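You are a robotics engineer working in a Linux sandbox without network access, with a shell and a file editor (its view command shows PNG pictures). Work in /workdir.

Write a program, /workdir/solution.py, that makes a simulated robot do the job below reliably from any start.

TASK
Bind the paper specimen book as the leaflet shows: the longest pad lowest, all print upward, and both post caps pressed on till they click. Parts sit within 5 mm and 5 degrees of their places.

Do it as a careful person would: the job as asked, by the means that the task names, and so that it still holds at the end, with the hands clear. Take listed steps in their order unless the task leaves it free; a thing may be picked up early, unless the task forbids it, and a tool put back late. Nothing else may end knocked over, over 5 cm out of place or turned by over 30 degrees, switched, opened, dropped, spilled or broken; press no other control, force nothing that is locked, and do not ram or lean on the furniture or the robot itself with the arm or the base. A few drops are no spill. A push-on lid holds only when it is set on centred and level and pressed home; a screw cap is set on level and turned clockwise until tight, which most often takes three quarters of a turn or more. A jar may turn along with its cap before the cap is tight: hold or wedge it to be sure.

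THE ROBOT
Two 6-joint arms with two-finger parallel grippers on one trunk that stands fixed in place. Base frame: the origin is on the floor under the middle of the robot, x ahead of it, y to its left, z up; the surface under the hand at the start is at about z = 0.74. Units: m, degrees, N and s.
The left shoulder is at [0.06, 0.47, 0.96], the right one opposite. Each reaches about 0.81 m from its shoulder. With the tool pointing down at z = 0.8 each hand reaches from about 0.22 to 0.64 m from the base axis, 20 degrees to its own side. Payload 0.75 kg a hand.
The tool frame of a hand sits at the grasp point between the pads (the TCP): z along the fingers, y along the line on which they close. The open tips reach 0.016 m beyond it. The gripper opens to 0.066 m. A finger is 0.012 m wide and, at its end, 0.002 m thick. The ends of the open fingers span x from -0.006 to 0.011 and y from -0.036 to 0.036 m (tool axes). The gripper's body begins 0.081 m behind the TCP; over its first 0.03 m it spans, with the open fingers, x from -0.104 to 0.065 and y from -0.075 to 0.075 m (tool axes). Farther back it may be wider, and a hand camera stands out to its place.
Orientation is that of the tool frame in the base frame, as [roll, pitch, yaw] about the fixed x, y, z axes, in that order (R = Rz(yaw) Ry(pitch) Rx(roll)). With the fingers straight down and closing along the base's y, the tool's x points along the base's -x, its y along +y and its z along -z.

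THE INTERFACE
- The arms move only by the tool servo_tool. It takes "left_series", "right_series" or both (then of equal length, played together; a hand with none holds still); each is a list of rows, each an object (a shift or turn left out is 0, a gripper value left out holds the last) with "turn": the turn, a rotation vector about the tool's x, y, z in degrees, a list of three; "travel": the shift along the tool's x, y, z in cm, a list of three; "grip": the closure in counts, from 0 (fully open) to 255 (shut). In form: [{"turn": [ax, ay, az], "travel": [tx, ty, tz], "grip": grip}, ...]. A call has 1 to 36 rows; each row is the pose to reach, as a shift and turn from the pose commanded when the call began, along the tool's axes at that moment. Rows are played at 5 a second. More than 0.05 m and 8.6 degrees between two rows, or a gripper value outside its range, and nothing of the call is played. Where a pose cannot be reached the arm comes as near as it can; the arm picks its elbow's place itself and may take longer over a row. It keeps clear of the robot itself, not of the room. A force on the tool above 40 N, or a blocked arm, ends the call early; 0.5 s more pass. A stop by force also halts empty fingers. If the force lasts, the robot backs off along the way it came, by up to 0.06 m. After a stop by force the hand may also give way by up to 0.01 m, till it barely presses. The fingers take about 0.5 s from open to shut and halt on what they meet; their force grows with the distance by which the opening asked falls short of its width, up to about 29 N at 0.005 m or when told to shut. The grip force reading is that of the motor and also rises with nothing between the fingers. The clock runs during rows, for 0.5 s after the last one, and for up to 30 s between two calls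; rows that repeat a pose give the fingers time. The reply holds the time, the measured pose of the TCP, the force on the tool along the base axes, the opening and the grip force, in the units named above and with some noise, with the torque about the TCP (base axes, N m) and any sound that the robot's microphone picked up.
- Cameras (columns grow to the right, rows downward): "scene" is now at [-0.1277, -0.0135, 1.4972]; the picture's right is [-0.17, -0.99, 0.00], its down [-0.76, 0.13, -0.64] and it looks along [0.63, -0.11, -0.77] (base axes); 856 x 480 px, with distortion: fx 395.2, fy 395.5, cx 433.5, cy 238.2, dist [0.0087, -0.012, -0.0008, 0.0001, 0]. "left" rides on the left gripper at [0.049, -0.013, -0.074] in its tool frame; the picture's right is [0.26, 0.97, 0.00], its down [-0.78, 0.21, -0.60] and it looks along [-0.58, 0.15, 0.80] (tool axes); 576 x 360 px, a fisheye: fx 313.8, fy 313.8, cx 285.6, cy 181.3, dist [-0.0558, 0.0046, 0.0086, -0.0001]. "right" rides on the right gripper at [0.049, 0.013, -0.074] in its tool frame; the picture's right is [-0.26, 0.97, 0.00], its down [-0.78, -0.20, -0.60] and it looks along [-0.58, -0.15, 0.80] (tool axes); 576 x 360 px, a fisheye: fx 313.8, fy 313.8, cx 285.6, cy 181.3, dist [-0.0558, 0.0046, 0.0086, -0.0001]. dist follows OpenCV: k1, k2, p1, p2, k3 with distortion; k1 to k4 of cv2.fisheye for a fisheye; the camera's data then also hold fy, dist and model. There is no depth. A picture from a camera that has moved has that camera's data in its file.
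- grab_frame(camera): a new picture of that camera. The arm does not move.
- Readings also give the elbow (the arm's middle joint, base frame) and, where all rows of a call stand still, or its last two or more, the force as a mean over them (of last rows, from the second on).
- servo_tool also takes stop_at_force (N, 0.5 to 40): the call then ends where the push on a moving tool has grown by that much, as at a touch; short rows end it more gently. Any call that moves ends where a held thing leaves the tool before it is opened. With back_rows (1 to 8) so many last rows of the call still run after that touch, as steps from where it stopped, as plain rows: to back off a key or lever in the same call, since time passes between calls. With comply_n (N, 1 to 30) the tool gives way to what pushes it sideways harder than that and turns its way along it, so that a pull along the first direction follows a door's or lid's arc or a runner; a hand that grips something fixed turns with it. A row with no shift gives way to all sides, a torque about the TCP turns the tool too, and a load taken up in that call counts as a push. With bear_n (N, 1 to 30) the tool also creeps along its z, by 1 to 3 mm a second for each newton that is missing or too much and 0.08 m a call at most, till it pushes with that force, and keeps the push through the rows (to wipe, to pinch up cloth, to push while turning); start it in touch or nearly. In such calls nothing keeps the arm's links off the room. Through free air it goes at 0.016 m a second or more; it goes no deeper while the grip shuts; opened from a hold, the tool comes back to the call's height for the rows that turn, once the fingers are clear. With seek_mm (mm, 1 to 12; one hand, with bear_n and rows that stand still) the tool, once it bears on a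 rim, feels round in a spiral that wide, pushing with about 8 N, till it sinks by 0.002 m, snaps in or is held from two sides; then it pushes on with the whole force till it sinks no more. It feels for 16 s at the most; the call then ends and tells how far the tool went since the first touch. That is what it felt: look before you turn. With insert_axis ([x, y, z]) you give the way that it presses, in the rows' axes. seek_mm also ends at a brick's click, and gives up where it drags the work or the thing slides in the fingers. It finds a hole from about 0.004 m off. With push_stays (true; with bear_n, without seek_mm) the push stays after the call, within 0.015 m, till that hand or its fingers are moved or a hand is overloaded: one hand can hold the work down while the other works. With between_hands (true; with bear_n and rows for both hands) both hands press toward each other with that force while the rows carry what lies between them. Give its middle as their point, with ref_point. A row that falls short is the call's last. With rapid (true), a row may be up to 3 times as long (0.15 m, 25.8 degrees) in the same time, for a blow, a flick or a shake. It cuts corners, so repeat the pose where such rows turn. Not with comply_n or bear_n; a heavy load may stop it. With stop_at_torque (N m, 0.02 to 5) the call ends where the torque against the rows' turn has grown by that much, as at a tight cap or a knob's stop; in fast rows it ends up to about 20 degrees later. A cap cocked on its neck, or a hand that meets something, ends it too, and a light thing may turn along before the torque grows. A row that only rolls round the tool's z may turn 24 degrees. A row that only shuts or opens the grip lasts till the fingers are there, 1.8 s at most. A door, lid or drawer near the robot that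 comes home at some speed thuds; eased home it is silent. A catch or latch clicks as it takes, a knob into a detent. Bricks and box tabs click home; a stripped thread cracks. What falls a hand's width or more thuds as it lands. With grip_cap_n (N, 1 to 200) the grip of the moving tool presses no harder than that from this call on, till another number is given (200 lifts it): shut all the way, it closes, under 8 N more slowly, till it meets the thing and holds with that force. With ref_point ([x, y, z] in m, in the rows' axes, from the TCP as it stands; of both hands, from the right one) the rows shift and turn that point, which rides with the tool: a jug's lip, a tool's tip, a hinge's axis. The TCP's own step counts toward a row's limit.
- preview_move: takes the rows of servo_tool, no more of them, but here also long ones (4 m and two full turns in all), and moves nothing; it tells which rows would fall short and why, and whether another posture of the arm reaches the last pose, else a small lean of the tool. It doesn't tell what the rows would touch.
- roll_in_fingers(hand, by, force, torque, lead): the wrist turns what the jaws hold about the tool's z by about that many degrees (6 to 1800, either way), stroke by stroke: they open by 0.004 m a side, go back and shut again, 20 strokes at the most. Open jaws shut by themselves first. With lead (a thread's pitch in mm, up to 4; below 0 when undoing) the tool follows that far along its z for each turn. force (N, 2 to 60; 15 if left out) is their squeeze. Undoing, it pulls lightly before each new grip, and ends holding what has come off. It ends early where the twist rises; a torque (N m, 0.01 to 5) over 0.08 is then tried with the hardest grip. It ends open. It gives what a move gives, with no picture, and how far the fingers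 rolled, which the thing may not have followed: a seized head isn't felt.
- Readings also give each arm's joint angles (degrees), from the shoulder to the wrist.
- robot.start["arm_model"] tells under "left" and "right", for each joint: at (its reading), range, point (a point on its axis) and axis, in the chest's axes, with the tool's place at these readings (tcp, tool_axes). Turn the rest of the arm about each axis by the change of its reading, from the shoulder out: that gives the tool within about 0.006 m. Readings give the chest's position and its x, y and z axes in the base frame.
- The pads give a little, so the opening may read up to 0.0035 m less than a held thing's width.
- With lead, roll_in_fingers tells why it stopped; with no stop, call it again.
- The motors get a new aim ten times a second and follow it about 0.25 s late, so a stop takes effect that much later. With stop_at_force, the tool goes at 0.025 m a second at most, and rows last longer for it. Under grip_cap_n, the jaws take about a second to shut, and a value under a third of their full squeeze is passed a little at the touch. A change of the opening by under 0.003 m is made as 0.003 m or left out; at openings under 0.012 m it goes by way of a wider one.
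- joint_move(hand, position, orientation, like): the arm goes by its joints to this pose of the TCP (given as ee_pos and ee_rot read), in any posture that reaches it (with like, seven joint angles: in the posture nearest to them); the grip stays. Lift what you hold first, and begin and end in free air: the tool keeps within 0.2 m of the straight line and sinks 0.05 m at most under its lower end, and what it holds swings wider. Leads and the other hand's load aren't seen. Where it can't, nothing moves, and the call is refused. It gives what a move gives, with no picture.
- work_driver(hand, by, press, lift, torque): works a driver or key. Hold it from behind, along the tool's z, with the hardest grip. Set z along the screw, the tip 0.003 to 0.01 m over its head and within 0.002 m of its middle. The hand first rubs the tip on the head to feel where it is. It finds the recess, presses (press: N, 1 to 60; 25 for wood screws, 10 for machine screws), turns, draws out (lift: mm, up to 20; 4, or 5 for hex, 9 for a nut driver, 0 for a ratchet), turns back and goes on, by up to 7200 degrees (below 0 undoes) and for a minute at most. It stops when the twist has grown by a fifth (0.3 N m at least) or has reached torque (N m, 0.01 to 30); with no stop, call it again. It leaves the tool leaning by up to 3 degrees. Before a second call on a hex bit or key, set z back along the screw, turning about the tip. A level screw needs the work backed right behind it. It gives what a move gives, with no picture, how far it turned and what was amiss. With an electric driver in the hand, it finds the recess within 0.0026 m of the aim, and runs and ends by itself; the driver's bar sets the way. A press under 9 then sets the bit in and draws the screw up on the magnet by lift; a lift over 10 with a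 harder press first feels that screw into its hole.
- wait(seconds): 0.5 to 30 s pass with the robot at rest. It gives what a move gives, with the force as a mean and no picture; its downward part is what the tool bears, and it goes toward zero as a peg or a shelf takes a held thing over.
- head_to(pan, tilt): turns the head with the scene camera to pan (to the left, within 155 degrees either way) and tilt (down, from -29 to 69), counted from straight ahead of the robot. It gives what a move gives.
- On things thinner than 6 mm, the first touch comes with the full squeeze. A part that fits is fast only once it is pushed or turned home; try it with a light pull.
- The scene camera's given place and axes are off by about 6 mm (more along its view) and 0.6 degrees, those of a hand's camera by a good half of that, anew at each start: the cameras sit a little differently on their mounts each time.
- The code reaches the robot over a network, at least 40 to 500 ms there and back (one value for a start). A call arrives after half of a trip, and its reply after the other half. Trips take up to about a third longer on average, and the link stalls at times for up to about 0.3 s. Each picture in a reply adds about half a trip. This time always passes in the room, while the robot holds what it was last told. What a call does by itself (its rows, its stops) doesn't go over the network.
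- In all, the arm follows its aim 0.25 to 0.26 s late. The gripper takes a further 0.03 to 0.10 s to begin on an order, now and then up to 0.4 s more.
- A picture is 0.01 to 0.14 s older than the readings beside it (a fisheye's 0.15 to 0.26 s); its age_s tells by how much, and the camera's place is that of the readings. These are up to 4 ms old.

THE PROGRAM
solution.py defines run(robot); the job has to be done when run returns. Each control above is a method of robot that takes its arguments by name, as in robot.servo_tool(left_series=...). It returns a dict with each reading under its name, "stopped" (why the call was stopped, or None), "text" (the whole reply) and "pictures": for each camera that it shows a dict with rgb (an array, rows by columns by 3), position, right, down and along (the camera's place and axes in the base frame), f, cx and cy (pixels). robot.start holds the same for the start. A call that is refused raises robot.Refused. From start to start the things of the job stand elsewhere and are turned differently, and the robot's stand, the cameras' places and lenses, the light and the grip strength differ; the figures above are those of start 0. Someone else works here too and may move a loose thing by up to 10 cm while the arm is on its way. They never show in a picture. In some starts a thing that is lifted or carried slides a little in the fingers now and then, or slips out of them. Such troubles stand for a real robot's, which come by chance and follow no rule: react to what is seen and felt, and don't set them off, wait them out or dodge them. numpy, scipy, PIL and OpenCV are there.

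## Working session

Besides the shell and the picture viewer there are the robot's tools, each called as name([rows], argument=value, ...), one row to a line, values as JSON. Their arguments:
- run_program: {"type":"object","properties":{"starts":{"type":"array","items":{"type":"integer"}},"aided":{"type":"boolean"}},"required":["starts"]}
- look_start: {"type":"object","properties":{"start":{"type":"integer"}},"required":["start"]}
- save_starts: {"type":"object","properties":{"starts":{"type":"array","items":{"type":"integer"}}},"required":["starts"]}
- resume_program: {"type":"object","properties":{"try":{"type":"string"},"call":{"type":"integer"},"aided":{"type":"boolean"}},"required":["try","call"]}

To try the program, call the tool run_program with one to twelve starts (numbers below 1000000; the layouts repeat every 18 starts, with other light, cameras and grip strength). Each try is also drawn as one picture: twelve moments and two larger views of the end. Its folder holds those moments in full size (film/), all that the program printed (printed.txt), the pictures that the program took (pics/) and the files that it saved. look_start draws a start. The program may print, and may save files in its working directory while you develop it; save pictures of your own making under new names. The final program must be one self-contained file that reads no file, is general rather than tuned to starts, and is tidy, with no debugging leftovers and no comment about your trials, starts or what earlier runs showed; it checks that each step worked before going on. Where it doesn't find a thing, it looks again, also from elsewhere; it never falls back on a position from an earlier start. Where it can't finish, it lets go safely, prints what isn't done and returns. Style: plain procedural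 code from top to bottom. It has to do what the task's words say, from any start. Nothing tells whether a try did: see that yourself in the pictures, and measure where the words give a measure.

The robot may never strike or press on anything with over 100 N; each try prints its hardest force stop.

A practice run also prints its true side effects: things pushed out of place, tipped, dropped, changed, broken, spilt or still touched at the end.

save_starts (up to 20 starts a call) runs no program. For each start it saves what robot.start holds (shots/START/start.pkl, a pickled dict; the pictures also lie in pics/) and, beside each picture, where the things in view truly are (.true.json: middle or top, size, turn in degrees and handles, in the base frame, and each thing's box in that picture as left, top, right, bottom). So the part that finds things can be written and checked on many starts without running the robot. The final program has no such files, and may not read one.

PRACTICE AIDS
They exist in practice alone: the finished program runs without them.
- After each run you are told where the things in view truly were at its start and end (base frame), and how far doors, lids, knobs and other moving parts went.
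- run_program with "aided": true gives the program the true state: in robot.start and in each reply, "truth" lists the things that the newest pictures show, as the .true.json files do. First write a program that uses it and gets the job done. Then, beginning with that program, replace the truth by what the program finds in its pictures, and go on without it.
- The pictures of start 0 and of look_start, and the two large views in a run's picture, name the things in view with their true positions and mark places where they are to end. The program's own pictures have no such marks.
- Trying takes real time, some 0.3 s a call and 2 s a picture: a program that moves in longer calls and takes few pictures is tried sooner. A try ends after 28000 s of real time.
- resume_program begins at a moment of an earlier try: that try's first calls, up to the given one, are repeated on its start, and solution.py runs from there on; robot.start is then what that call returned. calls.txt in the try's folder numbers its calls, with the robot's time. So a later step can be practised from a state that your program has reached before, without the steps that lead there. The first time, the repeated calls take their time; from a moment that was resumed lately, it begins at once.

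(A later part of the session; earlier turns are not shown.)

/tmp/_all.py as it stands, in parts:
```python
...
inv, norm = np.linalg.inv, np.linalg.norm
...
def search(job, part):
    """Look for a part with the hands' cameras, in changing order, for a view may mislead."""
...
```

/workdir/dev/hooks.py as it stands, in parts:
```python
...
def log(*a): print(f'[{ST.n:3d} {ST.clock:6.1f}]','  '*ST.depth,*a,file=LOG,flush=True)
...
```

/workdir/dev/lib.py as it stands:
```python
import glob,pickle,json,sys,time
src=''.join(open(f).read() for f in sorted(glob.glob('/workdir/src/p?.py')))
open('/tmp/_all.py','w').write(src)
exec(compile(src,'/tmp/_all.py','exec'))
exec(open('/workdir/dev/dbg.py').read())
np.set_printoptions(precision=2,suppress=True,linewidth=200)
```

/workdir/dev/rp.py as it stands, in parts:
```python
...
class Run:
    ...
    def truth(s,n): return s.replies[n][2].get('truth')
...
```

View /workdir/runs/036_start168/film.png

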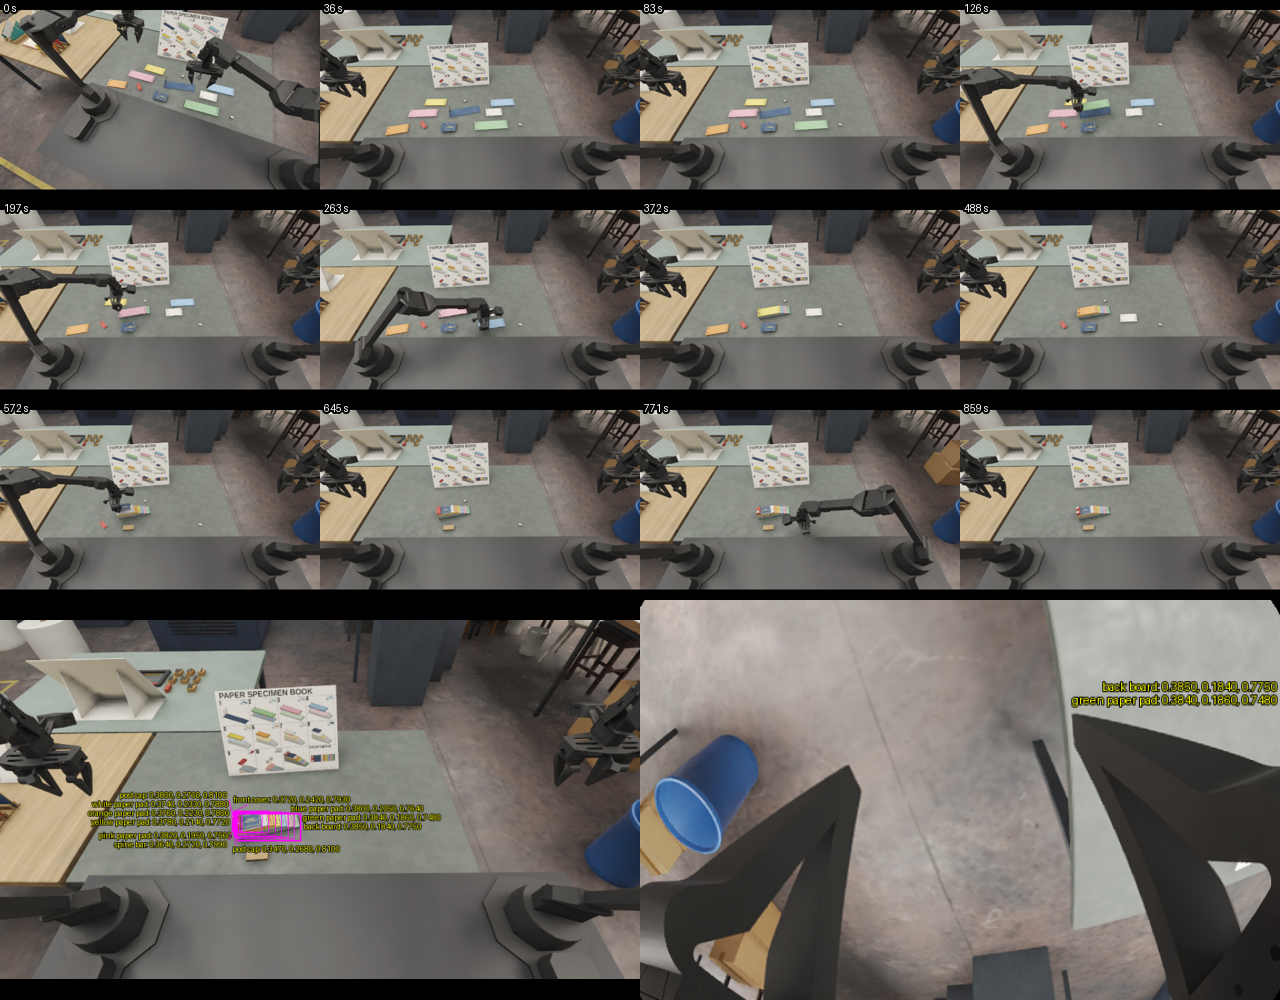

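```bash
cd /workdir && cp -r src src_r36 && cat dev/caps.py | head -20; python dev/caps.py 36 2>&1 | tail -30; for d in runs/036_*; do echo $(basename $d) $(grep -c "come_down" $d/log.txt) $(grep -c " take " $d/log.txt) $(grep -c " drag " $d/log.txt) $(grep -c "press_home" $d/log.txt) $(grep -h " \. " $d/log.txt | grep -v push | wc -l) $(grep END $d/log.txt | sed 's/.*END//'); done
```

```text
exec(open('/workdir/dev/rp.py').read())
import re
for d in sorted(sum([glob.glob(f'/workdir/runs/{int(k):03d}_*') for k in sys.argv[1:]],[])):
    R={n:(name,k,r) for n,name,k,r in pickle.load(open(d+'/replies.pkl','rb'))}; out=[]; last=-9
    for l in open(d+'/log.txt'):
        m=re.match(r"\[ *(\d+).* \. 5 \(([^)]*)\) F \[(.*)\] op (\S+) push(\d+)",l)
        if m:
            n=int(m.group(1)); r=R[n][2]; side=[a for a in R[n][1] if 'series' in a][0].split('_')[0]; p=np.array([float(v) for v in m.group(2).split(',')[:3]])*1000
            if n>last+1: out.append(f"\n   {'held' if m.group(5)=='22' else 'shut'} g{r[side+'_finger_force']:.0f}"); p0=p
            last=n; out.append(f"{p[2]-740:.1f}/{norm(p[:2]-p0[:2]):.0f}/F{float(m.group(3).split(',')[2]):.0f}{' SNAP' if 'snap' in str(r.get('heard')) else ''}")
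    print(d[-11:].replace('start',''),*out)
   held g23 67.7/0/F2 66.8/0/F12 64.6/1/F16 61.9/2/F20 61.3/3/F28 
   shut g18 77.4/0/F10 76.5/0/F18 75.6/1/F25 SNAP 
   held g23 69.1/0/F2 68.1/1/F10 66.8/1/F18 63.1/4/F17 SNAP
36_171 
   held g31 67.9/0/F4 66.6/0/F11 SNAP 
   held g31 69.2/0/F3 68.3/1/F16 67.1/1/F18 63.5/1/F19 63.1/3/F27 
   shut g24 76.6/0/F10 75.8/2/F14 74.3/3/F26 SNAP
36_172 
   held g33 68.4/0/F7 67.0/0/F16 SNAP 
   held g33 68.3/0/F6 68.0/1/F15 67.9/1/F19 67.5/2/F20 66.3/2/F22 
   shut g26 77.1/0/F11 76.2/0/F17 SNAP
36_173 
   held g22 68.0/0/F3 67.2/1/F15 66.3/1/F19 65.4/3/F20 62.5/4/F21 SNAP 
   held g22 67.9/0/F2 67.4/0/F14 65.0/1/F19 SNAP
36_174 
   held g32 68.6/0/F6 68.5/1/F14 67.6/1/F18 SNAP 
   held g33 68.7/0/F4 66.3/2/F8 SNAP
36_175 
   held g33 67.8/0/F4 67.5/1/F13 66.3/1/F19 65.1/2/F21 
   shut g26 77.2/0/F10 77.1/0/F15 76.7/1/F21 75.9/0/F32 SNAP 
   held g33 68.5/0/F2 68.0/1/F13 64.1/2/F18 62.7/4/F21 
   shut g26 77.1/0/F8 76.7/1/F16 75.6/1/F26 SNAP
36_176 
   held g22 68.3/0/F3 68.2/0/F11 65.2/1/F15 63.3/4/F22 
   shut g15 77.2/0/F10 77.0/1/F16 75.9/1/F20 SNAP 
   held g21 68.7/0/F4 68.3/0/F11 65.4/2/F13 62.8/4/F23 
   shut g17 77.4/0/F10 77.0/0/F16 75.9/1/F26 SNAP
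36_177 
   held g33 67.3/0/F3 67.3/0/F11 66.9/1/F19 65.5/2/F20 SNAP 
   held g34 65.5/0/F3 65.1/1/F12 63.2/1/F18 SNAP
036_start154 10 14 0 0 0 cpu 61
036_start167 10 15 1 0 2 cpu 70
036_start168 10 13 0 0 5 cpu 60
036_start169 10 13 1 0 4 cpu 64
036_start170 11 14 0 1 3 cpu 60
036_start171 11 15 0 1 2 cpu 65
036_start172 11 15 0 1 1 cpu 68
036_start173 11 13 0 0 3 cpu 57
036_start174 10 13 0 0 1 cpu 54
036_start175 12 16 0 2 0 cpu 72
036_start176 12 14 0 2 1 cpu 65
036_start177 10 16 0 0 2 cpu 71
```

run_program(starts=[178,179,180,181,182,183,184,185,186,187,188,189], aided=true)

```text
start 178: the program ran to its end; ended at 1025 s after 480 calls; force stops 0; side effects: none; picture: runs/037_start178/film.png
truly, at the start (base frame, m): back board middle [0.577, -0.001, 0.775], turned -163.0 degrees; green paper pad middle [0.393, -0.184, 0.744], turned 84.0 degrees; pink paper pad middle [0.488, 0.174, 0.744], turned -94.0 degrees; blue paper pad middle [0.61, -0.349, 0.744], turned -10.0 degrees; yellow paper pad middle [0.637, 0.178, 0.744], turned -95.0 degrees; orange paper pad middle [0.396, 0.334, 0.744], turned 18.0 degrees; white paper pad middle [0.591, -0.224, 0.744], turned -68.0 degrees; front cover middle [0.403, 0.077, 0.753], turned -99.0 degrees; spine bar middle [0.357, -0.026, 0.744], turned -74.0 degrees; post cap middle [0.489, -0.119, 0.746], turned 139.0 degrees; post cap middle [0.446, -0.005, 0.746], turned 86.0 degrees
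truly, at the end (base frame, m): back board middle [0.465, -0.302, 0.775], turned -93.0 degrees; green paper pad middle [0.466, -0.3, 0.748], turned -93.0 degrees; pink paper pad middle [0.466, -0.291, 0.756], turned -93.0 degrees; blue paper pad middle [0.466, -0.282, 0.764], turned -93.0 degrees; yellow paper pad middle [0.466, -0.272, 0.772], turned -93.0 degrees; orange paper pad middle [0.466, -0.262, 0.78], turned -93.0 degrees; white paper pad middle [0.467, -0.253, 0.788], turned -93.0 degrees; front cover middle [0.467, -0.244, 0.793], turned -93.0 degrees; spine bar middle [0.469, -0.213, 0.799], turned -93.0 degrees; post cap middle [0.486, -0.213, 0.81], turned -133.0 degrees; post cap middle [0.452, -0.212, 0.81], turned 81.0 degrees
Setback: the orange pad is not where it was
The book is bound.

start 179: the program ran to its end; ended at 1068 s after 505 calls; force stops 0; side effects: none; picture: runs/037_start179/film.png
truly, at the start (base frame, m): back board middle [0.599, 0.091, 0.775], turned 153.0 degrees; green paper pad middle [0.354, -0.176, 0.744], turned -91.0 degrees; pink paper pad middle [0.496, 0.299, 0.744], turned -100.0 degrees; blue paper pad middle [0.66, -0.308, 0.744], turned -173.0 degrees; yellow paper pad middle [0.616, 0.261, 0.744], turned -59.0 degrees; orange paper pad middle [0.371, 0.344, 0.744], turned -171.0 degrees; white paper pad middle [0.543, -0.158, 0.744], turned -63.0 degrees; front cover middle [0.406, 0.123, 0.753], turned -84.0 degrees; spine bar middle [0.423, -0.002, 0.744], turned -69.0 degrees; post cap middle [0.608, -0.05, 0.746], turned -32.0 degrees; post cap middle [0.444, -0.224, 0.746], turned -83.0 degrees
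truly, at the end (base frame, m): back board middle [0.513, 0.52, 0.775], turned 132.0 degrees; green paper pad middle [0.513, 0.517, 0.748], turned 133.0 degrees; pink paper pad middle [0.52, 0.51, 0.756], turned 133.0 degrees; blue paper pad middle [0.527, 0.504, 0.764], turned 132.0 degrees; yellow paper pad middle [0.533, 0.496, 0.772], turned 133.0 degrees; orange paper pad middle [0.54, 0.489, 0.78], turned 132.0 degrees; white paper pad middle [0.546, 0.482, 0.788], turned 132.0 degrees; front cover middle [0.553, 0.476, 0.793], turned 131.0 degrees; spine bar middle [0.573, 0.453, 0.799], turned -49.0 degrees; post cap middle [0.56, 0.441, 0.81], turned 100.0 degrees; post cap middle [0.586, 0.464, 0.81], turned -8.0 degrees
Setback: the orange pad is not where it was
Setback: the left arm was stopped: stopped in row 6 (left hand): the held thing left the tool; the commanded pose is now the measured one
The book is bound.

start 180: the program ran to its end; ended at 875 s after 427 calls; force stops 0; side effects: none; picture: runs/037_start180/film.png
truly, at the start (base frame, m): back board middle [0.436, -0.169, 0.775], turned 92.0 degrees; green paper pad middle [0.309, -0.407, 0.744], turned -83.0 degrees; pink paper pad middle [0.423, 0.098, 0.744], turned -119.0 degrees; blue paper pad middle [0.553, -0.182, 0.744], turned -85.0 degrees; yellow paper pad middle [0.541, 0.052, 0.744], turned 86.0 degrees; orange paper pad middle [0.305, 0.114, 0.744], turned -86.0 degrees; white paper pad middle [0.434, -0.365, 0.744], turned -91.0 degrees; front cover middle [0.315, -0.061, 0.753], turned -72.0 degrees; spine bar middle [0.354, -0.234, 0.744], turned -137.0 degrees; post cap middle [0.423, -0.446, 0.746], turned -64.0 degrees; post cap middle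 [0.567, -0.332, 0.746], turned -6.0 degrees
truly, at the end (base frame, m): back board middle [0.426, -0.176, 0.775], turned 89.0 degrees; green paper pad middle [0.426, -0.178, 0.748], turned 89.0 degrees; pink paper pad middle [0.426, -0.187, 0.756], turned 89.0 degrees; blue paper pad middle [0.426, -0.197, 0.764], turned 89.0 degrees; yellow paper pad middle [0.425, -0.206, 0.772], turned 89.0 degrees; orange paper pad middle [0.426, -0.216, 0.78], turned 89.0 degrees; white paper pad middle [0.426, -0.225, 0.788], turned 88.0 degrees; front cover middle [0.425, -0.235, 0.793], turned 89.0 degrees; spine bar middle [0.425, -0.266, 0.799], turned -91.0 degrees; post cap middle [0.442, -0.266, 0.81], turned 22.0 degrees; post cap middle [0.408, -0.265, 0.81], turned -58.0 degrees; yellow tier card middle [0.378, 0.855, 0.781], turned -90.0 degrees; orange tier card middle [0.426, 0.855, 0.793], turned -90.0 degrees; red tier card middle [0.474, 0.855, 0.804], turned -90.0 degrees
Setback: the white pad is not where it was
The book is bound.

start 181: the program ran to its end; ended at 1109 s after 532 calls; force stops 0; side effects: none; picture: runs/037_start181/film.png
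truly, at the start (base frame, m): back board middle [0.494, 0.115, 0.775], turned -89.0 degrees; green paper pad middle [0.367, -0.142, 0.744], turned -86.0 degrees; pink paper pad middle [0.497, 0.349, 0.744], turned -95.0 degrees; blue paper pad middle [0.663, -0.235, 0.744], turned -59.0 degrees; yellow paper pad middle [0.59, 0.201, 0.744], turned -86.0 degrees; orange paper pad middle [0.382, 0.386, 0.744], turned 44.0 degrees; white paper pad middle [0.504, -0.254, 0.744], turned -140.0 degrees; front cover middle [0.385, 0.094, 0.753], turned -116.0 degrees; spine bar middle [0.584, 0.053, 0.744], turned 158.0 degrees; post cap middle [0.446, -0.016, 0.746], turned 13.0 degrees; post cap middle [0.668, 0.243, 0.746], turned 136.0 degrees
truly, at the end (base frame, m): back board middle [0.488, 0.118, 0.775], turned -85.0 degrees; green paper pad middle [0.488, 0.12, 0.748], turned -85.0 degrees; pink paper pad middle [0.487, 0.129, 0.756], turned -85.0 degrees; blue paper pad middle [0.487, 0.139, 0.764], turned -85.0 degrees; yellow paper pad middle [0.486, 0.148, 0.772], turned -85.0 degrees; orange paper pad middle [0.485, 0.158, 0.78], turned -85.0 degrees; white paper pad middle [0.484, 0.167, 0.788], turned -85.0 degrees; front cover middle [0.483, 0.176, 0.793], turned -85.0 degrees; spine bar middle [0.481, 0.207, 0.799], turned -85.0 degrees; post cap middle [0.464, 0.206, 0.81], turned -125.0 degrees; post cap middle [0.497, 0.209, 0.81], turned 138.0 degrees
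The book is bound.

start 182: the program ran to its end; ended at 1392 s after 601 calls; force stops 0; side effects: none; picture: runs/037_start182/film.png
truly, at the start (base frame, m): back board middle [0.611, -0.099, 0.775], turned 121.0 degrees; green paper pad middle [0.434, -0.287, 0.744], turned 82.0 degrees; pink paper pad middle [0.542, 0.178, 0.744], turned -91.0 degrees; blue paper pad middle [0.662, -0.368, 0.744], turned 86.0 degrees; yellow paper pad middle [0.671, 0.187, 0.744], turned -144.0 degrees; orange paper pad middle [0.451, 0.201, 0.744], turned -84.0 degrees; white paper pad middle [0.544, -0.343, 0.744], turned -66.0 degrees; front cover middle [0.443, -0.063, 0.753], turned -94.0 degrees; spine bar middle [0.417, 0.052, 0.744], turned 119.0 degrees; post cap middle [0.483, -0.148, 0.746], turned -121.0 degrees; post cap middle [0.384, -0.148, 0.746], turned -66.0 degrees
truly, at the end (base frame, m): back board middle [0.506, 0.409, 0.775], turned 98.0 degrees; green paper pad middle [0.506, 0.407, 0.748], turned 98.0 degrees; pink paper pad middle [0.508, 0.398, 0.756], turned 99.0 degrees; blue paper pad middle [0.509, 0.388, 0.764], turned 98.0 degrees; yellow paper pad middle [0.51, 0.379, 0.772], turned 98.0 degrees; orange paper pad middle [0.512, 0.369, 0.78], turned 98.0 degrees; white paper pad middle [0.513, 0.36, 0.788], turned 98.0 degrees; front cover middle [0.515, 0.351, 0.793], turned 98.0 degrees; spine bar middle [0.519, 0.32, 0.799], turned -82.0 degrees; post cap middle [0.502, 0.318, 0.81], turned -179.0 degrees; post cap middle [0.536, 0.323, 0.81], turned 68.0 degrees
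Setback: the right arm was stopped: stopped in row 8 (right hand): the held thing left the tool; the commanded pose is now the measured one
Setback: the left arm was stopped: stopped in row 6 (left hand): the held thing left the tool; the commanded pose is now the measured one
Setback: the pink pad is not where it was
The book is bound.

start 183: the program ran to its end; ended at 770 s after 374 calls; force stops 0; side effects: none; picture: runs/037_start183/film.png
truly, at the start (base frame, m): back board middle [0.484, 0.207, 0.775], turned -90.0 degrees; green paper pad middle [0.348, -0.09, 0.744], turned -112.0 degrees; pink paper pad middle [0.429, 0.471, 0.744], turned -89.0 degrees; blue paper pad middle [0.469, 0.002, 0.744], turned 100.0 degrees; yellow paper pad middle [0.554, 0.487, 0.744], turned -85.0 degrees; orange paper pad middle [0.325, 0.508, 0.744], turned -55.0 degrees; white paper pad middle [0.334, 0.109, 0.744], turned 93.0 degrees; front cover middle [0.32, 0.28, 0.753], turned -77.0 degrees; spine bar middle [0.529, -0.166, 0.744], turned -157.0 degrees; post cap middle [0.556, 0.232, 0.746], turned 90.0 degrees; post cap middle [0.389, 0.193, 0.746], turned -7.0 degrees
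truly, at the end (base frame, m): back board middle [0.477, 0.211, 0.775], turned -87.0 degrees; green paper pad middle [0.478, 0.212, 0.748], turned -87.0 degrees; pink paper pad middle [0.476, 0.222, 0.756], turned -87.0 degrees; blue paper pad middle [0.477, 0.231, 0.764], turned -86.0 degrees; yellow paper pad middle [0.476, 0.241, 0.772], turned -86.0 degrees; orange paper pad middle [0.475, 0.251, 0.78], turned -86.0 degrees; white paper pad middle [0.474, 0.26, 0.788], turned -87.0 degrees; front cover middle [0.474, 0.269, 0.793], turned -86.0 degrees; spine bar middle [0.472, 0.301, 0.799], turned -87.0 degrees; post cap middle [0.489, 0.302, 0.81], turned -2.0 degrees; post cap middle [0.455, 0.3, 0.81], turned -58.0 degrees; cover rest middle [0.32, 0.28, 0.746], turned -77.0 degrees
Setback: the spine bar is not where it was
The book is bound.

start 184: the program ran to its end; ended at 957 s after 432 calls; force stops 0; side effects: none; picture: runs/037_start184/film.png
truly, at the start (base frame, m): back board middle [0.47, -0.252, 0.775], turned 19.0 degrees; green paper pad middle [0.314, -0.567, 0.744], turned 13.0 degrees; pink paper pad middle [0.411, 0.032, 0.744], turned -98.0 degrees; blue paper pad middle [0.581, -0.489, 0.744], turned -176.0 degrees; yellow paper pad middle [0.539, 0.127, 0.744], turned -102.0 degrees; orange paper pad middle [0.288, 0.029, 0.744], turned 46.0 degrees; white paper pad middle [0.292, -0.43, 0.744], turned -45.0 degrees; front cover middle [0.306, -0.178, 0.753], turned -86.0 degrees; spine bar middle [0.42, -0.378, 0.744], turned 30.0 degrees; post cap middle [0.286, -0.261, 0.746], turned 77.0 degrees; post cap middle [0.465, -0.091, 0.746], turned -10.0 degrees; specimen book leaflet middle [0.73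, -0.198, 0.873], turned -100.0 degrees
truly, at the end (base frame, m): back board middle [0.463, -0.259, 0.775], turned 19.0 degrees; green paper pad middle [0.461, -0.26, 0.748], turned 18.0 degrees; pink paper pad middle [0.452, -0.263, 0.756], turned 18.0 degrees; blue paper pad middle [0.443, -0.266, 0.764], turned 18.0 degrees; yellow paper pad middle [0.434, -0.269, 0.772], turned 18.0 degrees; orange paper pad middle [0.425, -0.273, 0.78], turned 18.0 degrees; white paper pad middle [0.416, -0.276, 0.788], turned 18.0 degrees; front cover middle [0.407, -0.278, 0.793], turned 18.0 degrees; spine bar middle [0.377, -0.288, 0.799], turned 19.0 degrees; post cap middle [0.383, -0.304, 0.81], turned 65.0 degrees; post cap middle [0.372, -0.272, 0.81], turned 100.0 degrees; yellow tier card middle [0.328, 0.805, 0.781], turned -90.0 degrees; orange tier card middle [0.376, 0.805, 0.793], turned -90.0 degrees; red tier card middle [0.424, 0.805, 0.804], turned -90.0 degrees; header card middle [0.472, 0.805, 0.818], turned -90.0 degrees; grooved card holder middle [0.4, 0.805, 0.753], turned -90.0 degrees
Setback: the yellow pad is not where it was
The book is bound.

start 185: the program ran to its end; ended at 970 s after 436 calls; force stops 0; side effects: none; picture: runs/037_start185/film.png
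truly, at the start (base frame, m): back board middle [0.535, -0.193, 0.775], turned 102.0 degrees; green paper pad middle [0.338, -0.432, 0.744], turned -116.0 degrees; pink paper pad middle [0.399, 0.039, 0.744], turned -93.0 degrees; blue paper pad middle [0.551, -0.537, 0.744], turned -71.0 degrees; yellow paper pad middle [0.524, 0.064, 0.744], turned 157.0 degrees; orange paper pad middle [0.272, 0.001, 0.744], turned -35.0 degrees; white paper pad middle [0.431, -0.181, 0.744], turned -92.0 degrees; front cover middle [0.256, -0.206, 0.753], turned -97.0 degrees; spine bar middle [0.341, -0.274, 0.744], turned 104.0 degrees; post cap middle [0.318, -0.227, 0.746], turned -111.0 degrees; post cap middle [0.328, -0.164, 0.746], turned -18.0 degrees; specimen book leaflet middle [0.714, -0.157, 0.873], turned -90.0 degrees
truly, at the end (base frame, m): back board middle [0.527, -0.197, 0.775], turned 97.0 degrees; green paper pad middle [0.527, -0.199, 0.748], turned 98.0 degrees; pink paper pad middle [0.528, -0.209, 0.756], turned 98.0 degrees; blue paper pad middle [0.529, -0.218, 0.764], turned 98.0 degrees; yellow paper pad middle [0.531, -0.227, 0.772], turned 97.0 degrees; orange paper pad middle [0.532, -0.237, 0.78], turned 97.0 degrees; white paper pad middle [0.534, -0.247, 0.788], turned 97.0 degrees; front cover middle [0.534, -0.256, 0.793], turned 98.0 degrees; spine bar middle [0.538, -0.287, 0.799], turned 98.0 degrees; post cap middle [0.555, -0.285, 0.81], turned -11.0 degrees; post cap middle [0.522, -0.289, 0.81], turned 46.0 degrees; yellow tier card middle [0.328, 0.805, 0.781], turned -90.0 degrees; orange tier card middle [0.376, 0.805, 0.793], turned -90.0 degrees; red tier card middle [0.424, 0.805, 0.804], turned -90.0 degrees; header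 card middle [0.472, 0.805, 0.818], turned -90.0 degrees; grooved card holder middle [0.4, 0.805, 0.753], turned -90.0 degrees
Setback: the left arm was stopped: stopped in row 14 (left hand): the held thing left the tool; the commanded pose is now the measured one
Setback: the pink pad is not where it was
The book is bound.

start 186: the program ran to its end; ended at 775 s after 399 calls; force stops 0; side effects: none; picture: runs/037_start186/film.png
truly, at the start (base frame, m): back board middle [0.401, 0.119, 0.775], turned -78.0 degrees; green paper pad middle [0.294, -0.052, 0.744], turned -87.0 degrees; pink paper pad middle [0.387, 0.387, 0.744], turned -88.0 degrees; blue paper pad middle [0.47, -0.139, 0.744], turned -87.0 degrees; yellow paper pad middle [0.477, 0.323, 0.744], turned -90.0 degrees; orange paper pad middle [0.27, 0.51, 0.744], turned -79.0 degrees; white paper pad middle [0.39, -0.075, 0.744], turned -87.0 degrees; front cover middle [0.279, 0.205, 0.753], turned -86.0 degrees; spine bar middle [0.301, 0.364, 0.744], turned 133.0 degrees; post cap middle [0.297, -0.229, 0.746], turned 82.0 degrees; post cap middle [0.488, 0.121, 0.746], turned -108.0 degrees
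truly, at the end (base frame, m): back board middle [0.352, 0.182, 0.775], turned -76.0 degrees; green paper pad middle [0.352, 0.183, 0.748], turned -77.0 degrees; pink paper pad middle [0.351, 0.193, 0.756], turned -76.0 degrees; blue paper pad middle [0.349, 0.202, 0.764], turned -76.0 degrees; yellow paper pad middle [0.346, 0.212, 0.772], turned -75.0 degrees; orange paper pad middle [0.344, 0.221, 0.78], turned -75.0 degrees; white paper pad middle [0.342, 0.23, 0.788], turned -76.0 degrees; front cover middle [0.339, 0.239, 0.793], turned -75.0 degrees; spine bar middle [0.331, 0.269, 0.799], turned 104.0 degrees; post cap middle [0.315, 0.265, 0.81], turned -12.0 degrees; post cap middle [0.348, 0.273, 0.81], turned -2.0 degrees
Setback: the back board is not where it was
The book is bound.

start 187: the program ran to its end; ended at 1029 s after 436 calls; force stops 0; side effects: none; picture: runs/037_start187/film.png
truly, at the start (base frame, m): back board middle [0.488, 0.106, 0.775], turned -86.0 degrees; green paper pad middle [0.336, -0.174, 0.744], turned -89.0 degrees; pink paper pad middle [0.485, 0.328, 0.744], turned 82.0 degrees; blue paper pad middle [0.43, -0.256, 0.744], turned -90.0 degrees; yellow paper pad middle [0.597, 0.258, 0.744], turned -83.0 degrees; orange paper pad middle [0.335, 0.361, 0.744], turned -50.0 degrees; white paper pad middle [0.46, -0.075, 0.744], turned -23.0 degrees; front cover middle [0.326, 0.143, 0.753], turned -113.0 degrees; spine bar middle [0.331, -0.011, 0.744], turned -110.0 degrees; post cap middle [0.575, 0.125, 0.746], turned 91.0 degrees; post cap middle [0.425, 0.132, 0.746], turned -29.0 degrees
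truly, at the end (base frame, m): back board middle [0.495, 0.081, 0.775], turned -85.0 degrees; green paper pad middle [0.494, 0.083, 0.748], turned -85.0 degrees; pink paper pad middle [0.494, 0.093, 0.756], turned -85.0 degrees; blue paper pad middle [0.494, 0.102, 0.764], turned -85.0 degrees; yellow paper pad middle [0.492, 0.112, 0.772], turned -85.0 degrees; orange paper pad middle [0.492, 0.121, 0.78], turned -85.0 degrees; white paper pad middle [0.491, 0.131, 0.788], turned -85.0 degrees; front cover middle [0.49, 0.14, 0.793], turned -84.0 degrees; spine bar middle [0.487, 0.171, 0.799], turned 95.0 degrees; post cap middle [0.504, 0.173, 0.81], turned 139.0 degrees; post cap middle [0.47, 0.17, 0.81], turned 22.0 degrees
The book is bound.

start 188: the program ran to its end; ended at 891 s after 419 calls; force stops 0; side effects: none; picture: runs/037_start188/film.png
truly, at the start (base frame, m): back board middle [0.465, -0.196, 0.775], turned 94.0 degrees; green paper pad middle [0.279, -0.462, 0.744], turned 95.0 degrees; pink paper pad middle [0.325, 0.004, 0.744], turned -170.0 degrees; blue paper pad middle [0.537, -0.464, 0.744], turned 71.0 degrees; yellow paper pad middle [0.525, 0.118, 0.744], turned 165.0 degrees; orange paper pad middle [0.339, 0.162, 0.744], turned 77.0 degrees; white paper pad middle [0.415, -0.456, 0.744], turned -94.0 degrees; front cover middle [0.337, -0.243, 0.753], turned -93.0 degrees; spine bar middle [0.25, -0.211, 0.744], turned -77.0 degrees; post cap middle [0.293, -0.147, 0.746], turned 103.0 degrees; post cap middle [0.449, -0.333, 0.746], turned -159.0 degrees; specimen book leaflet middle [0.722, -0.249, 0.873], turned -93.0 degrees
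truly, at the end (base frame, m): back board middle [0.455, -0.203, 0.775], turned 90.0 degrees; green paper pad middle [0.455, -0.204, 0.748], turned 91.0 degrees; pink paper pad middle [0.454, -0.214, 0.756], turned 91.0 degrees; blue paper pad middle [0.455, -0.223, 0.764], turned 91.0 degrees; yellow paper pad middle [0.456, -0.233, 0.772], turned 90.0 degrees; orange paper pad middle [0.456, -0.242, 0.78], turned 90.0 degrees; white paper pad middle [0.455, -0.252, 0.788], turned 90.0 degrees; front cover middle [0.455, -0.261, 0.793], turned 90.0 degrees; spine bar middle [0.455, -0.292, 0.799], turned -90.0 degrees; post cap middle [0.473, -0.293, 0.81], turned 126.0 degrees; post cap middle [0.439, -0.293, 0.81], turned -75.0 degrees; yellow tier card middle [0.328, 0.805, 0.781], turned -90.0 degrees; orange tier card middle [0.376, 0.805, 0.793], turned -90.0 degrees; red tier card middle [0.424, 0.805, 0.804], turned -90.0 degrees; header card middle [0.472, 0.805, 0.818], turned -90.0 degrees; grooved card holder middle [0.4, 0.805, 0.753], turned -90.0 degrees
Setback: the orange pad is not where it was
The book is bound.

start 189: the program ran to its end; ended at 815 s after 388 calls; force stops 0; side effects: none; picture: runs/037_start189/film.png
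truly, at the start (base frame, m): back board middle [0.5, 0.173, 0.775], turned -140.0 degrees; green paper pad middle [0.386, -0.031, 0.744], turned 7.0 degrees; pink paper pad middle [0.418, 0.437, 0.744], turned 91.0 degrees; blue paper pad middle [0.561, -0.172, 0.744], turned 14.0 degrees; yellow paper pad middle [0.538, 0.441, 0.744], turned -48.0 degrees; orange paper pad middle [0.312, 0.411, 0.744], turned -81.0 degrees; white paper pad middle [0.332, 0.068, 0.744], turned -2.0 degrees; front cover middle [0.33, 0.21, 0.753], turned -123.0 degrees; spine bar middle [0.334, -0.129, 0.744], turned 173.0 degrees; post cap middle [0.421, -0.196, 0.746], turned 160.0 degrees; post cap middle [0.53, 0.035, 0.746], turned -173.0 degrees; specimen book leaflet middle [0.721, 0.127, 0.873], turned -89.0 degrees
truly, at the end (base frame, m): back board middle [0.49, 0.175, 0.775], turned -136.0 degrees; green paper pad middle [0.491, 0.176, 0.748], turned -137.0 degrees; pink paper pad middle [0.498, 0.183, 0.756], turned -137.0 degrees; blue paper pad middle [0.505, 0.189, 0.764], turned -137.0 degrees; yellow paper pad middle [0.512, 0.195, 0.772], turned -137.0 degrees; orange paper pad middle [0.519, 0.202, 0.78], turned -137.0 degrees; white paper pad middle [0.526, 0.209, 0.788], turned -137.0 degrees; front cover middle [0.532, 0.216, 0.793], turned -137.0 degrees; spine bar middle [0.555, 0.237, 0.799], turned -137.0 degrees; post cap middle [0.543, 0.249, 0.81], turned -133.0 degrees; post cap middle [0.567, 0.224, 0.81], turned -106.0 degrees
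The book is bound.
```

```bash
cd /workdir && diff -r src src_r36 && echo same; for d in runs/037_*; do echo $(basename $d) down=$(grep -c "come_down" $d/log.txt) take=$(grep -c " take " $d/log.txt) drag=$(grep -c " drag " $d/log.txt) press=$(grep -c "press_home" $d/log.txt) anew=$(grep -c "match_anew" $d/log.txt) loads=$(grep -h " \. " $d/log.txt | grep -v push | wc -l); done; python - <<'EOF'
exec(open('/workdir/dev/rp.py').read())
r=Run('37:187'); last=None
for n in sorted(r.snap):
    t=[t for t in r.truth(n) or [] if t['name']=='back board']
    if t:
        c=np.array(t[0]['centre'])
        if last is not None and norm(c-last)>.003: print(n,c,t[0]['yaw'],c-last)
        last=c
EOF
```

```text
same
037_start178 down=11 take=17 drag=1 press=0 anew=1 loads=1
037_start179 down=12 take=18 drag=0 press=2 anew=1 loads=0
037_start180 down=11 take=16 drag=0 press=1 anew=1 loads=0
037_start181 down=16 take=16 drag=1 press=1 anew=0 loads=1
037_start182 down=10 take=23 drag=4 press=0 anew=1 loads=2
037_start183 down=12 take=13 drag=0 press=2 anew=1 loads=1
037_start184 down=10 take=18 drag=0 press=0 anew=1 loads=5
037_start185 down=12 take=16 drag=0 press=2 anew=1 loads=2
037_start186 down=11 take=14 drag=0 press=1 anew=1 loads=6
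037_start187 down=12 take=14 drag=1 press=2 anew=0 loads=3
037_start188 down=11 take=15 drag=0 press=1 anew=1 loads=3
037_start189 down=10 take=14 drag=0 press=0 anew=0 loads=2
23 [0.5  0.08 0.78] -86.0 [ 0.01 -0.03  0.  ]
```

```bash
cd /workdir && grep -h "PLAN" runs/037_start181/log.txt | cut -c1-110; grep -H " \. " runs/03[67]_*/log.txt | grep -v push | sed -E 's/runs\/03._start//; s/\/log.txt//' | awk -F'[][]' '{split($4,f,","); if (f[3]+0>14 || f[3]+0<-14) print}' | cut -c1-130 | head -20
```

```text
[ 20   53.6]    PLAN spine bar left ('carry', 0.0, 180, -35) (0.398,0.186,0.7400,59)
[ 40  105.7]    PLAN green pad right ('carry', 0.088, 180, 0) (0.365,-0.006,0.7400,-87)
[ 57  144.6]    PLAN green pad left ('bind', 0.014, 0, 0) None
[ 82  197.4]    PLAN pink pad left ('bind', 0.012, 0, 0) None
[112  259.0]    PLAN blue pad right ('drag', 0.069, 300, -35) (0.594,-0.273,0.7399,-59)
[125  293.3]    PLAN blue pad right ('carry', 0.069, 180, 0) (0.357,0.009,0.7400,-93)
[143  337.6]    PLAN blue pad left ('bind', 0.01, 0, 0) None
[167  387.1]    PLAN yellow pad left ('bind', 0.008, 0, 0) None
[194  440.2]    PLAN orange pad left ('bind', 0.006, 0, 0) None
[228  508.2]    PLAN white pad right ('carry', 0.041, 180, 0) (0.370,0.005,0.7400,-82)
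[247  551.8]    PLAN white pad left ('bind', 0.004, 0, 0) None
[275  606.7]    PLAN front cover left ('bind', 0.004, 0, 0) None
[300  655.0]    PLAN spine bar left ('bind', 0, 180, 0) None
[328  709.1]    PLAN first cap right ('carry', 0.0, 270, -18) (0.370,0.016,0.7400,6)
[350  763.8]    PLAN first cap left ('bind', 0, 60, 0) None
[460  954.4]    PLAN second cap left ('carry', 0.0, 150, -18) (0.538,0.290,0.7400,-63)
[480 1005.1]    PLAN second cap left ('bind', 0, 210, 0) None
168:[313  755.3]        . 6 (0.292,-0.232,0.7426,-101) F [-2.9, -2.4, 14.8] op 0.0655 
169:[ 50  124.4]      . 5 (0.334,-0.173,0.7507,-179) F [-10.5, -11.3, 14.5] op 0.0278 
169:[ 51  128.6]      . 18 (0.273,-0.109,0.7508,-179) F [-4.0, -12.2, 14.6] op 0.0288 
177:[345  767.3]        . 6 (0.299,0.330,0.7399,158) F [-4.3, 1.2, 17.8] op 0.066 
177:[346  769.3]        . 6 (0.299,0.330,0.7399,158) F [-5.7, 4.1, 17.2] op 0.066 
182:[114  289.6]      . 5 (0.442,0.380,0.7501,-143) F [-17.2, 3.1, 18.3] op 0.0278 
184:[375  843.2]        . 6 (0.289,-0.262,0.7410,-151) F [0.9, -0.7, 16.8] op 0.0658 
184:[376  845.2]        . 6 (0.289,-0.262,0.7410,-151) F [-4.3, -3.4, 15.7] op 0.0658 
186:[298  582.2]        . 6 (0.293,-0.233,0.7407,-154) F [-5.2, -6.3, 15.0] op 0.0656 
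187:[ 50  143.7]      . 6 (0.339,-0.173,0.7504,-178) F [-7.5, -8.3, 14.5] op 0.0282 
```

```bash
cd /workdir && awk '{n=substr($0,2,3)+0; if(n>=350 && n<=460) print}' runs/037_start181/log.txt | grep -E "look|held|landed|push|TEXT|press" | sed -E 's/ +/ /g; s/ (white|orang|yello|blue|pink|green):[^ ]*//g' | cut -c1-170 | head -64
```

```text
[353 770.3] look finge:9/./././. *front:9/./9/./. spine:9/9/9/9/. err[-2.7 3. 0.4] yaw0 ttilt0
[356 778.6] look finge:9/./././. *first:8/./././. spine:9/8/9/./. front:-- err[-1.5 -0. -0. ] yaw-9 ttilt0
[358 781.4] look finge:9/./././. *first:8/./././. err[-1.9 0. -0. ] yaw-9 ttilt0
[363 792.6] landed [-0.6 -1.1 0.3] rot [-0.2 -0. -0.3] F [-12.6, 18.9, 3.4]
[370 809.1] look *first:8/./././. *spine:9/8/9/9/. err[-2.9 3.1 3.9] yaw51 ttilt0 err[-3. 2.4 -0.1] yaw0 ttilt0
[370 809.1] held [ 1.6 -0.1 -3.6 -0.4 -0.1 -0.3] in book [ 14. -19.7 93.2 -0.1 0.1 0.1]
[372 812.5] look *first:8/./././. spine:9/9/./9/. err[-3.7 3.4 4. ] yaw51 ttilt1
[372 812.5] held [ 1.7 -0.2 -3.6 -0.4 -0.3 -0.3] in book [ 2. -15.7 76.4 0.6 -1. 0.1]
[379 826.4] landed [-1.3 1. -2. ] rot [ 0.4 -0.2 -0.1] F [-4.6, 4.3, -0.5]
[380 826.4] look *first:6/./././. spine:9/9/././. err[-2.8 3.3 3.8] yaw51 ttilt0
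[380 826.4] held [ 1.7 -0.2 -3.7 -0.4 -0.3 -0.3] in book [ -1. -18. 68.1 -0.4 -0.3 0.4]
[383 830.8] look *first:7/./././. spine:9/9/././. err[-3.4 3.5 3.7] yaw51 ttilt0
[383 830.8] held [ 1.7 -0.3 -3.8 -0.4 -0.3 -0.3] in book [ -1.2 -17.6 68. -0.3 -0.1 0.2]
[386 834.3] look *first:9/./././. *spine:9/9/9/9/. err[-3.2 3.1 4.7] yaw51 ttilt1 err[-2.5 2.5 -0. ] yaw0 ttilt0
[386 834.3] held [ 1.4 -0.3 -2.8 -0.4 -0.7 -0.3] in book [ 12.2 -16.4 89. 0. -0.1 -0.2]
[388 837.8] look *first:8/./././. spine:9/9/./9/. err[-3.1 3.9 4. ] yaw51 ttilt1
[388 837.8] held [ 1.5 -0.3 -2.8 -0.3 -1.2 -0.3] in book [ 0.7 -15.6 74.3 0.4 -0.7 -0.2]
[391 844.2] landed [ 1.4 -1.8 2. ] rot [-0.2 -0.5 0.4] F [-1.2, 0.2, 4.6]
[392 844.2] look *first:8/./././. spine:9/9/./9/. err[-2.6 3.5 3.8] yaw49 ttilt14
[392 844.2] held [ 1.4 -0.3 -2.7 -0.3 -1.1 -0.3] in book [ 2. -15.6 72.2 0.3 -0.6 -0.3]
[395 848.5] look *first:7/./././. spine:9/7/./9/. err[-3.1 3.8 2.9] yaw50 ttilt31
[395 848.5] held [ 1.5 -0.2 -2.6 -0.2 -1.1 -0.3] in book [ 2.9 -16. 68.2 0.1 -0.5 0.1]
[398 852.0] look *first:8/./././. *spine:9/9/9/9/. err[-3.2 3.4 3.7] yaw50 ttilt32 err[-1.9 2.3 -0. ] yaw1 ttilt0
[398 852.0] held [ 1.2 -0.2 -1.8 -0.2 1. -0.3] in book [ 10.4 -18.8 88. -0.1 2.1 -0.3]
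[400 855.4] look *first:8/./././. spine:9/9/./9/. err[-2.7 3. 4.1] yaw49 ttilt29
[400 855.4] held [ 1.2 -0.2 -1.7 -0.2 1.1 -0.3] in book [ 1.4 -14.7 75.5 0.8 -0.1 0.1]
[404 863.8] landed [-0.4 -0.1 -1.2] rot [-0.1 0.5 0. ] F [-6.7, 4.7, 0.9]
[405 863.8] look *first:8/./././. spine:8/8/./9/. err[-3.2 3. 3.6] yaw49 ttilt28
[405 863.8] held [ 1.1 -0.2 -1.6 -0.2 1.4 -0.3] in book [ 1.4 -17.2 69. 0. 0.8 0.2]
[408 868.1] look *first:8/./././. spine:9/8/./9/. err[-3. 3.7 3.2] yaw48 ttilt25
[408 868.1] held [ 1.1 -0.2 -1.6 -0.2 1.8 -0.3] in book [ 0.8 -17.3 68.5 -0. 1.5 -0.1]
[411 871.7] look *first:8/./././. *spine:9/9/9/9/. err[-2.8 4.3 4.8] yaw48 ttilt24 err[-2.3 2. -0. ] yaw0 ttilt0
[411 871.7] held [-0.3 -0.2 -1. -0.3 2.6 -0.3] in book [ 10.3 -18. 88.2 0.1 1.1 -0.1]
[413 875.1] look *first:8/./././. spine:9/9/./9/. err[-2.6 4.2 4.4] yaw47 ttilt23
[413 875.1] held [ 0.1 -0.2 -1. -0.3 2. -0.3] in book [ -0.1 -15.3 75.7 0.6 -0.9 0.1]
[416 881.3] landed [-0.6 -0.2 -1.3] rot [ 0.4 -0.6 -0.1] F [0.9, -1.8, 3.4]
[417 881.3] look *first:8/./././. spine:9/9/./9/. err[-2.9 4.4 4.4] yaw47 ttilt22
[417 881.3] held [ 0.4 -0.2 -1.1 -0.2 1.4 -0.3] in book [ -0.4 -17.5 68.7 -0.4 -1.1 0.2]
[420 885.7] look *first:6/./././. spine:9/9/././. err[-3.5 3.9 3.1] yaw45 ttilt7
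[420 885.7] held [ 0.6 -0.2 -1.2 -0.3 0.7 -0.3] in book [ -2.3 -17.4 69.5 -0.6 -1.2 -0. ]
[423 889.3] look *first:9/./././. *spine:9/9/9/9/. err[-3.1 3.4 3.8] yaw45 ttilt8 err[-2. 2.4 -0. ] yaw0 ttilt0
[423 889.3] held [ 0.8 -0.1 -1.1 -0.3 5.7 -0.3] in book [ 12.3 -17.7 88.2 -0. 5.1 0.2]
[425 892.9] look *first:8/./././. spine:9/9/./9/. err[-3.1 3.8 3.7] yaw45 ttilt3
[425 892.9] held [ 0.7 -0.1 -1. -0.3 6.4 -0.3] in book [ 1.6 -14.2 75. 0.5 0.5 -0.2]
[435 912.9] landed [ 1.4 -1.2 1.6] rot [-0. 0.7 0.3] F [-0.6, -0.4, 3.9]
[436 912.9] look *first:8/./././. spine:9/9/./9/. err[-2.5 3.7 3.5] yaw44 ttilt9
[436 912.9] held [ 0.6 -0.1 -1. -0.3 7.8 -0.3] in book [ 1.6 -14.5 71.8 0. 2.2 -0.5]
[439 917.3] look *first:8/./././. spine:9/9/./9/. err[-3.1 3.1 2.7] yaw43 ttilt20
[439 917.3] held [ 0.8 -0.1 -1. -0.4 7.6 -0.3] in book [ 3.4 -14.3 70.1 -0.3 1.9 -0.5]
[442 920.6] look *first:7/./././. *spine:9/9/9/9/. err[-2.1 3. 2.1] yaw42 ttilt18 err[-2. 2.9 -0. ] yaw0 ttilt0
[442 920.6] held [ 1.3 0.1 -1.5 -0.4 7. -0.2] in book [ 13.8 -16.8 90.5 -0.1 -0.8 0.1]
[444 924.0] look *first:9/./././. spine:8/9/./9/. err[-3. 3.1 2.7] yaw42 ttilt18
[444 924.0] held [ 1.4 0.1 -1.5 -0.4 6.2 -0.2] in book [ 0.6 -17. 75. 0.4 -1.1 -0.1]
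[451 938.0] landed [-0.4 0.2 -3.4] rot [ 0.3 -0.7 0.3] F [9.0, -5.2, 2.9]
[452 938.0] look *first:8/./././. spine:9/9/./9/. err[-2.5 3.6 2.1] yaw43 ttilt19
[452 938.0] held [ 1.3 0.1 -1.4 -0.5 6. -0.2] in book [ 0.2 -17.4 66.5 -0.2 -0.9 -0.2]
[453 940.2] . 5 (0.466,0.208,0.8070,93) F [10.0, -5.2, 8.7] op 0.0169 push22
[454 942.0] TEXT heard: snap
[454 942.0] . 5 (0.465,0.209,0.8050,93) F [-3.3, 2.2, 10.1] op 0.0169 push22
[455 943.4] . 3 (0.465,0.209,0.8050,93) F [-2.0, -0.1, 10.1] op 0.0169 push22
```

```bash
cd /workdir && export OMP_NUM_THREADS=1 OPENBLAS_NUM_THREADS=1; python - <<'EOF'
exec(open('/workdir/dev/rp.py').read())
r=Run('37:181')
for n in range(357,370):
    name,k,rep=r.replies[n]
    if name=='servo_tool': print(n,len(k['left_series']),rep['left_ee_pos'],rep['left_contact_force'],rep['left_opening'],rep['left_joint angles'])
import re
rows=[]
for f in sorted(glob.glob('/workdir/runs/03[4-7]_*/log.txt')):
    L=open(f).read().split('\n')
    for i,l in enumerate(L):
        if ' fit_cap ' in l:
            j=next(j for j in range(i,len(L)) if ' look ' in L[j]); e=re.findall(r'err\[([^\]]*)\]',L[j])
            k=next((k for k in range(i+1,len(L)) if re.search(r'\]  (survey|recover)',L[k])),len(L))
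            if len(e)==2:
                a,b=(np.array(x.split(),float) for x in e); h=re.search(r'held \[([^\]]*)\]',L[j+1]).group(1).split()
                ld=[x for x in L[:i] if 'landed' in x][-1]
                rows.append((a[2]-b[2],f[14:26],l[1:4],sum('come_down' in x for x in L[i:k]),float(h[2]),max(int(x) for x in re.findall(r'(?<=\d) ttilt(\d+)',' '.join(L[i:k]))),ld.split('landed')[1][:70]))
z=np.array([r[0] for r in rows]); print(len(z),z.mean(),z.std(),np.percentile(z,[1,10,50,90,99]))
import collections; print(collections.Counter(r[3] for r in rows))
for r in sorted(rows):
    if abs(r[0])>1.8 or r[3]>1: print(*[round(x,1) if isinstance(x,float) else x for x in r])
EOF
```

```text
357 6 [0.373, 0.0134, 0.7784] [1.5, -1.5, 4.1] 0.0659 [56.2, 52.1, 0.0, 61.3, -1.9, 65.2, 123.2]
359 10 [0.3712, 0.0137, 0.7612] [1.3, -2.2, 5.1] 0.0659 [56.3, 53.6, 0.0, 61.9, -2.0, 63.1, 123.5]
360 6 [0.3718, 0.0132, 0.7599] [-1.4, 0.7, -1.8] 0.0659 [56.3, 53.7, 0.0, 61.9, -2.0, 62.8, 123.5]
361 6 [0.3725, 0.0131, 0.7605] [-3.4, 4.9, -0.7] 0.0659 [56.2, 53.7, 0.0, 61.9, -1.9, 62.7, 123.6]
362 6 [0.3713, 0.0145, 0.7547] [-10.0, 15.0, 4.6] 0.0657 [56.3, 54.3, 0.0, 61.8, -2.0, 62.7, 123.6]
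363 6 [0.3722, 0.0127, 0.7572] [-12.6, 18.9, 3.4] 0.0659 [56.3, 54.4, 0.0, 61.2, -2.0, 63.2, 123.6]
364 6 [0.3735, 0.0108, 0.7611] [-4.4, 5.9, -2.2] 0.0659 [56.3, 54.2, 0.0, 60.7, -1.9, 63.4, 123.6]
365 6 [0.3734, 0.0114, 0.7602] [-8.2, 11.9, -1.6] 0.0659 [56.3, 54.4, 0.0, 60.5, -1.9, 63.8, 123.6]
366 5 [0.3728, 0.011, 0.7601] [0.8, -0.8, 0.6] 0.0171 [56.3, 54.4, 0.0, 60.5, -1.7, 63.8, 123.6]
367 6 [0.3729, 0.0107, 0.7903] [0.8, -1.0, -8.4] 0.0171 [56.3, 51.5, 0.0, 60.1, -1.7, 67.0, 123.6]
368 31 [0.4666, 0.1769, 0.8714] [9.7, -8.8, -4.9] 0.0171 [36.7, 33.5, 0.0, 77.3, -2.5, 67.7, -42.4]
369 4 [0.4675, 0.1833, 0.8512] [-1.8, 0.4, 3.2] 0.0171 [36.0, 34.5, 0.0, 79.6, -2.4, 64.4, -49.1]
95 1.0052631578947366 0.7922477577723341 [-0.25  0.2   0.9   1.92  3.06]
Counter({1: 91, 2: 2, 0: 1, 6: 1})
0.3 034_start145 449 2 -2.6 1  [ 1.6 -0.7 -2.4] rot [0.  0.1 0.2] F [6.8, -1.9, 6.0]
1.5 035_start161 379 2 -2.3 1  [ 0.1  0.  -3.2] rot [ 0.1  0.5 -0.1] F [-3.3, 8.1, 2.8]
2.0 037_start185 404 1 -2.4 1  [-0.7 -2.6 -3.2] rot [0.2 1.  0.2] F [0.5, 1.3, 8.7]
2.1 036_start154 301 1 -3.1 1  [ 0.3 -0.2 -1.8] rot [-0.1  0.3 -0.1] F [-5.6, 6.9, 4.2]
2.1 036_start175 400 1 -2.5 1  [-0.6  0.2 -1.3] rot [ 0.7 -0.1  0.5] F [-8.6, 12.9, 3.2]
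2.1 037_start186 376 1 -3.2 1  [ 1.1 -0.1 -2. ] rot [-0.2  0.5 -0.1] F [1.3, -0.1, 3.8]
2.5 035_start152 376 1 -2.0 1  [-0.4  0.7 -1.7] rot [ 0.1 -0.2 -0.2] F [-11.2, -3.1, 6.8]
2.8 035_start159 450 1 -2.7 1  [-0.6  1.  -3.1] rot [-0.1 -0.2 -0.2] F [-3.9, 6.4, 6.0]
2.9 035_start161 463 1 -4.5 1  [ 0.7  0.6 -2.3] rot [-0.1 -0.1  0.1] F [-1.2, 0.3, 3.1]
2.9 034_start141 415 1 -3.1 1  [ 0.5  0.4 -2.8] rot [ 0.1 -0.3 -0.3] F [-3.9, 7.5, 5.1]
3.0 035_start156 357 1 -1.7 1  [-1.2  0.7 -2.1] rot [ 0.1  1.  -0.3] F [-3.1, 3.8, 9.9]
4.0 037_start181 367 6 -3.6 32  [-0.6 -1.1  0.3] rot [-0.2 -0.  -0.3] F [-12.6, 18.9, 3.4]
```

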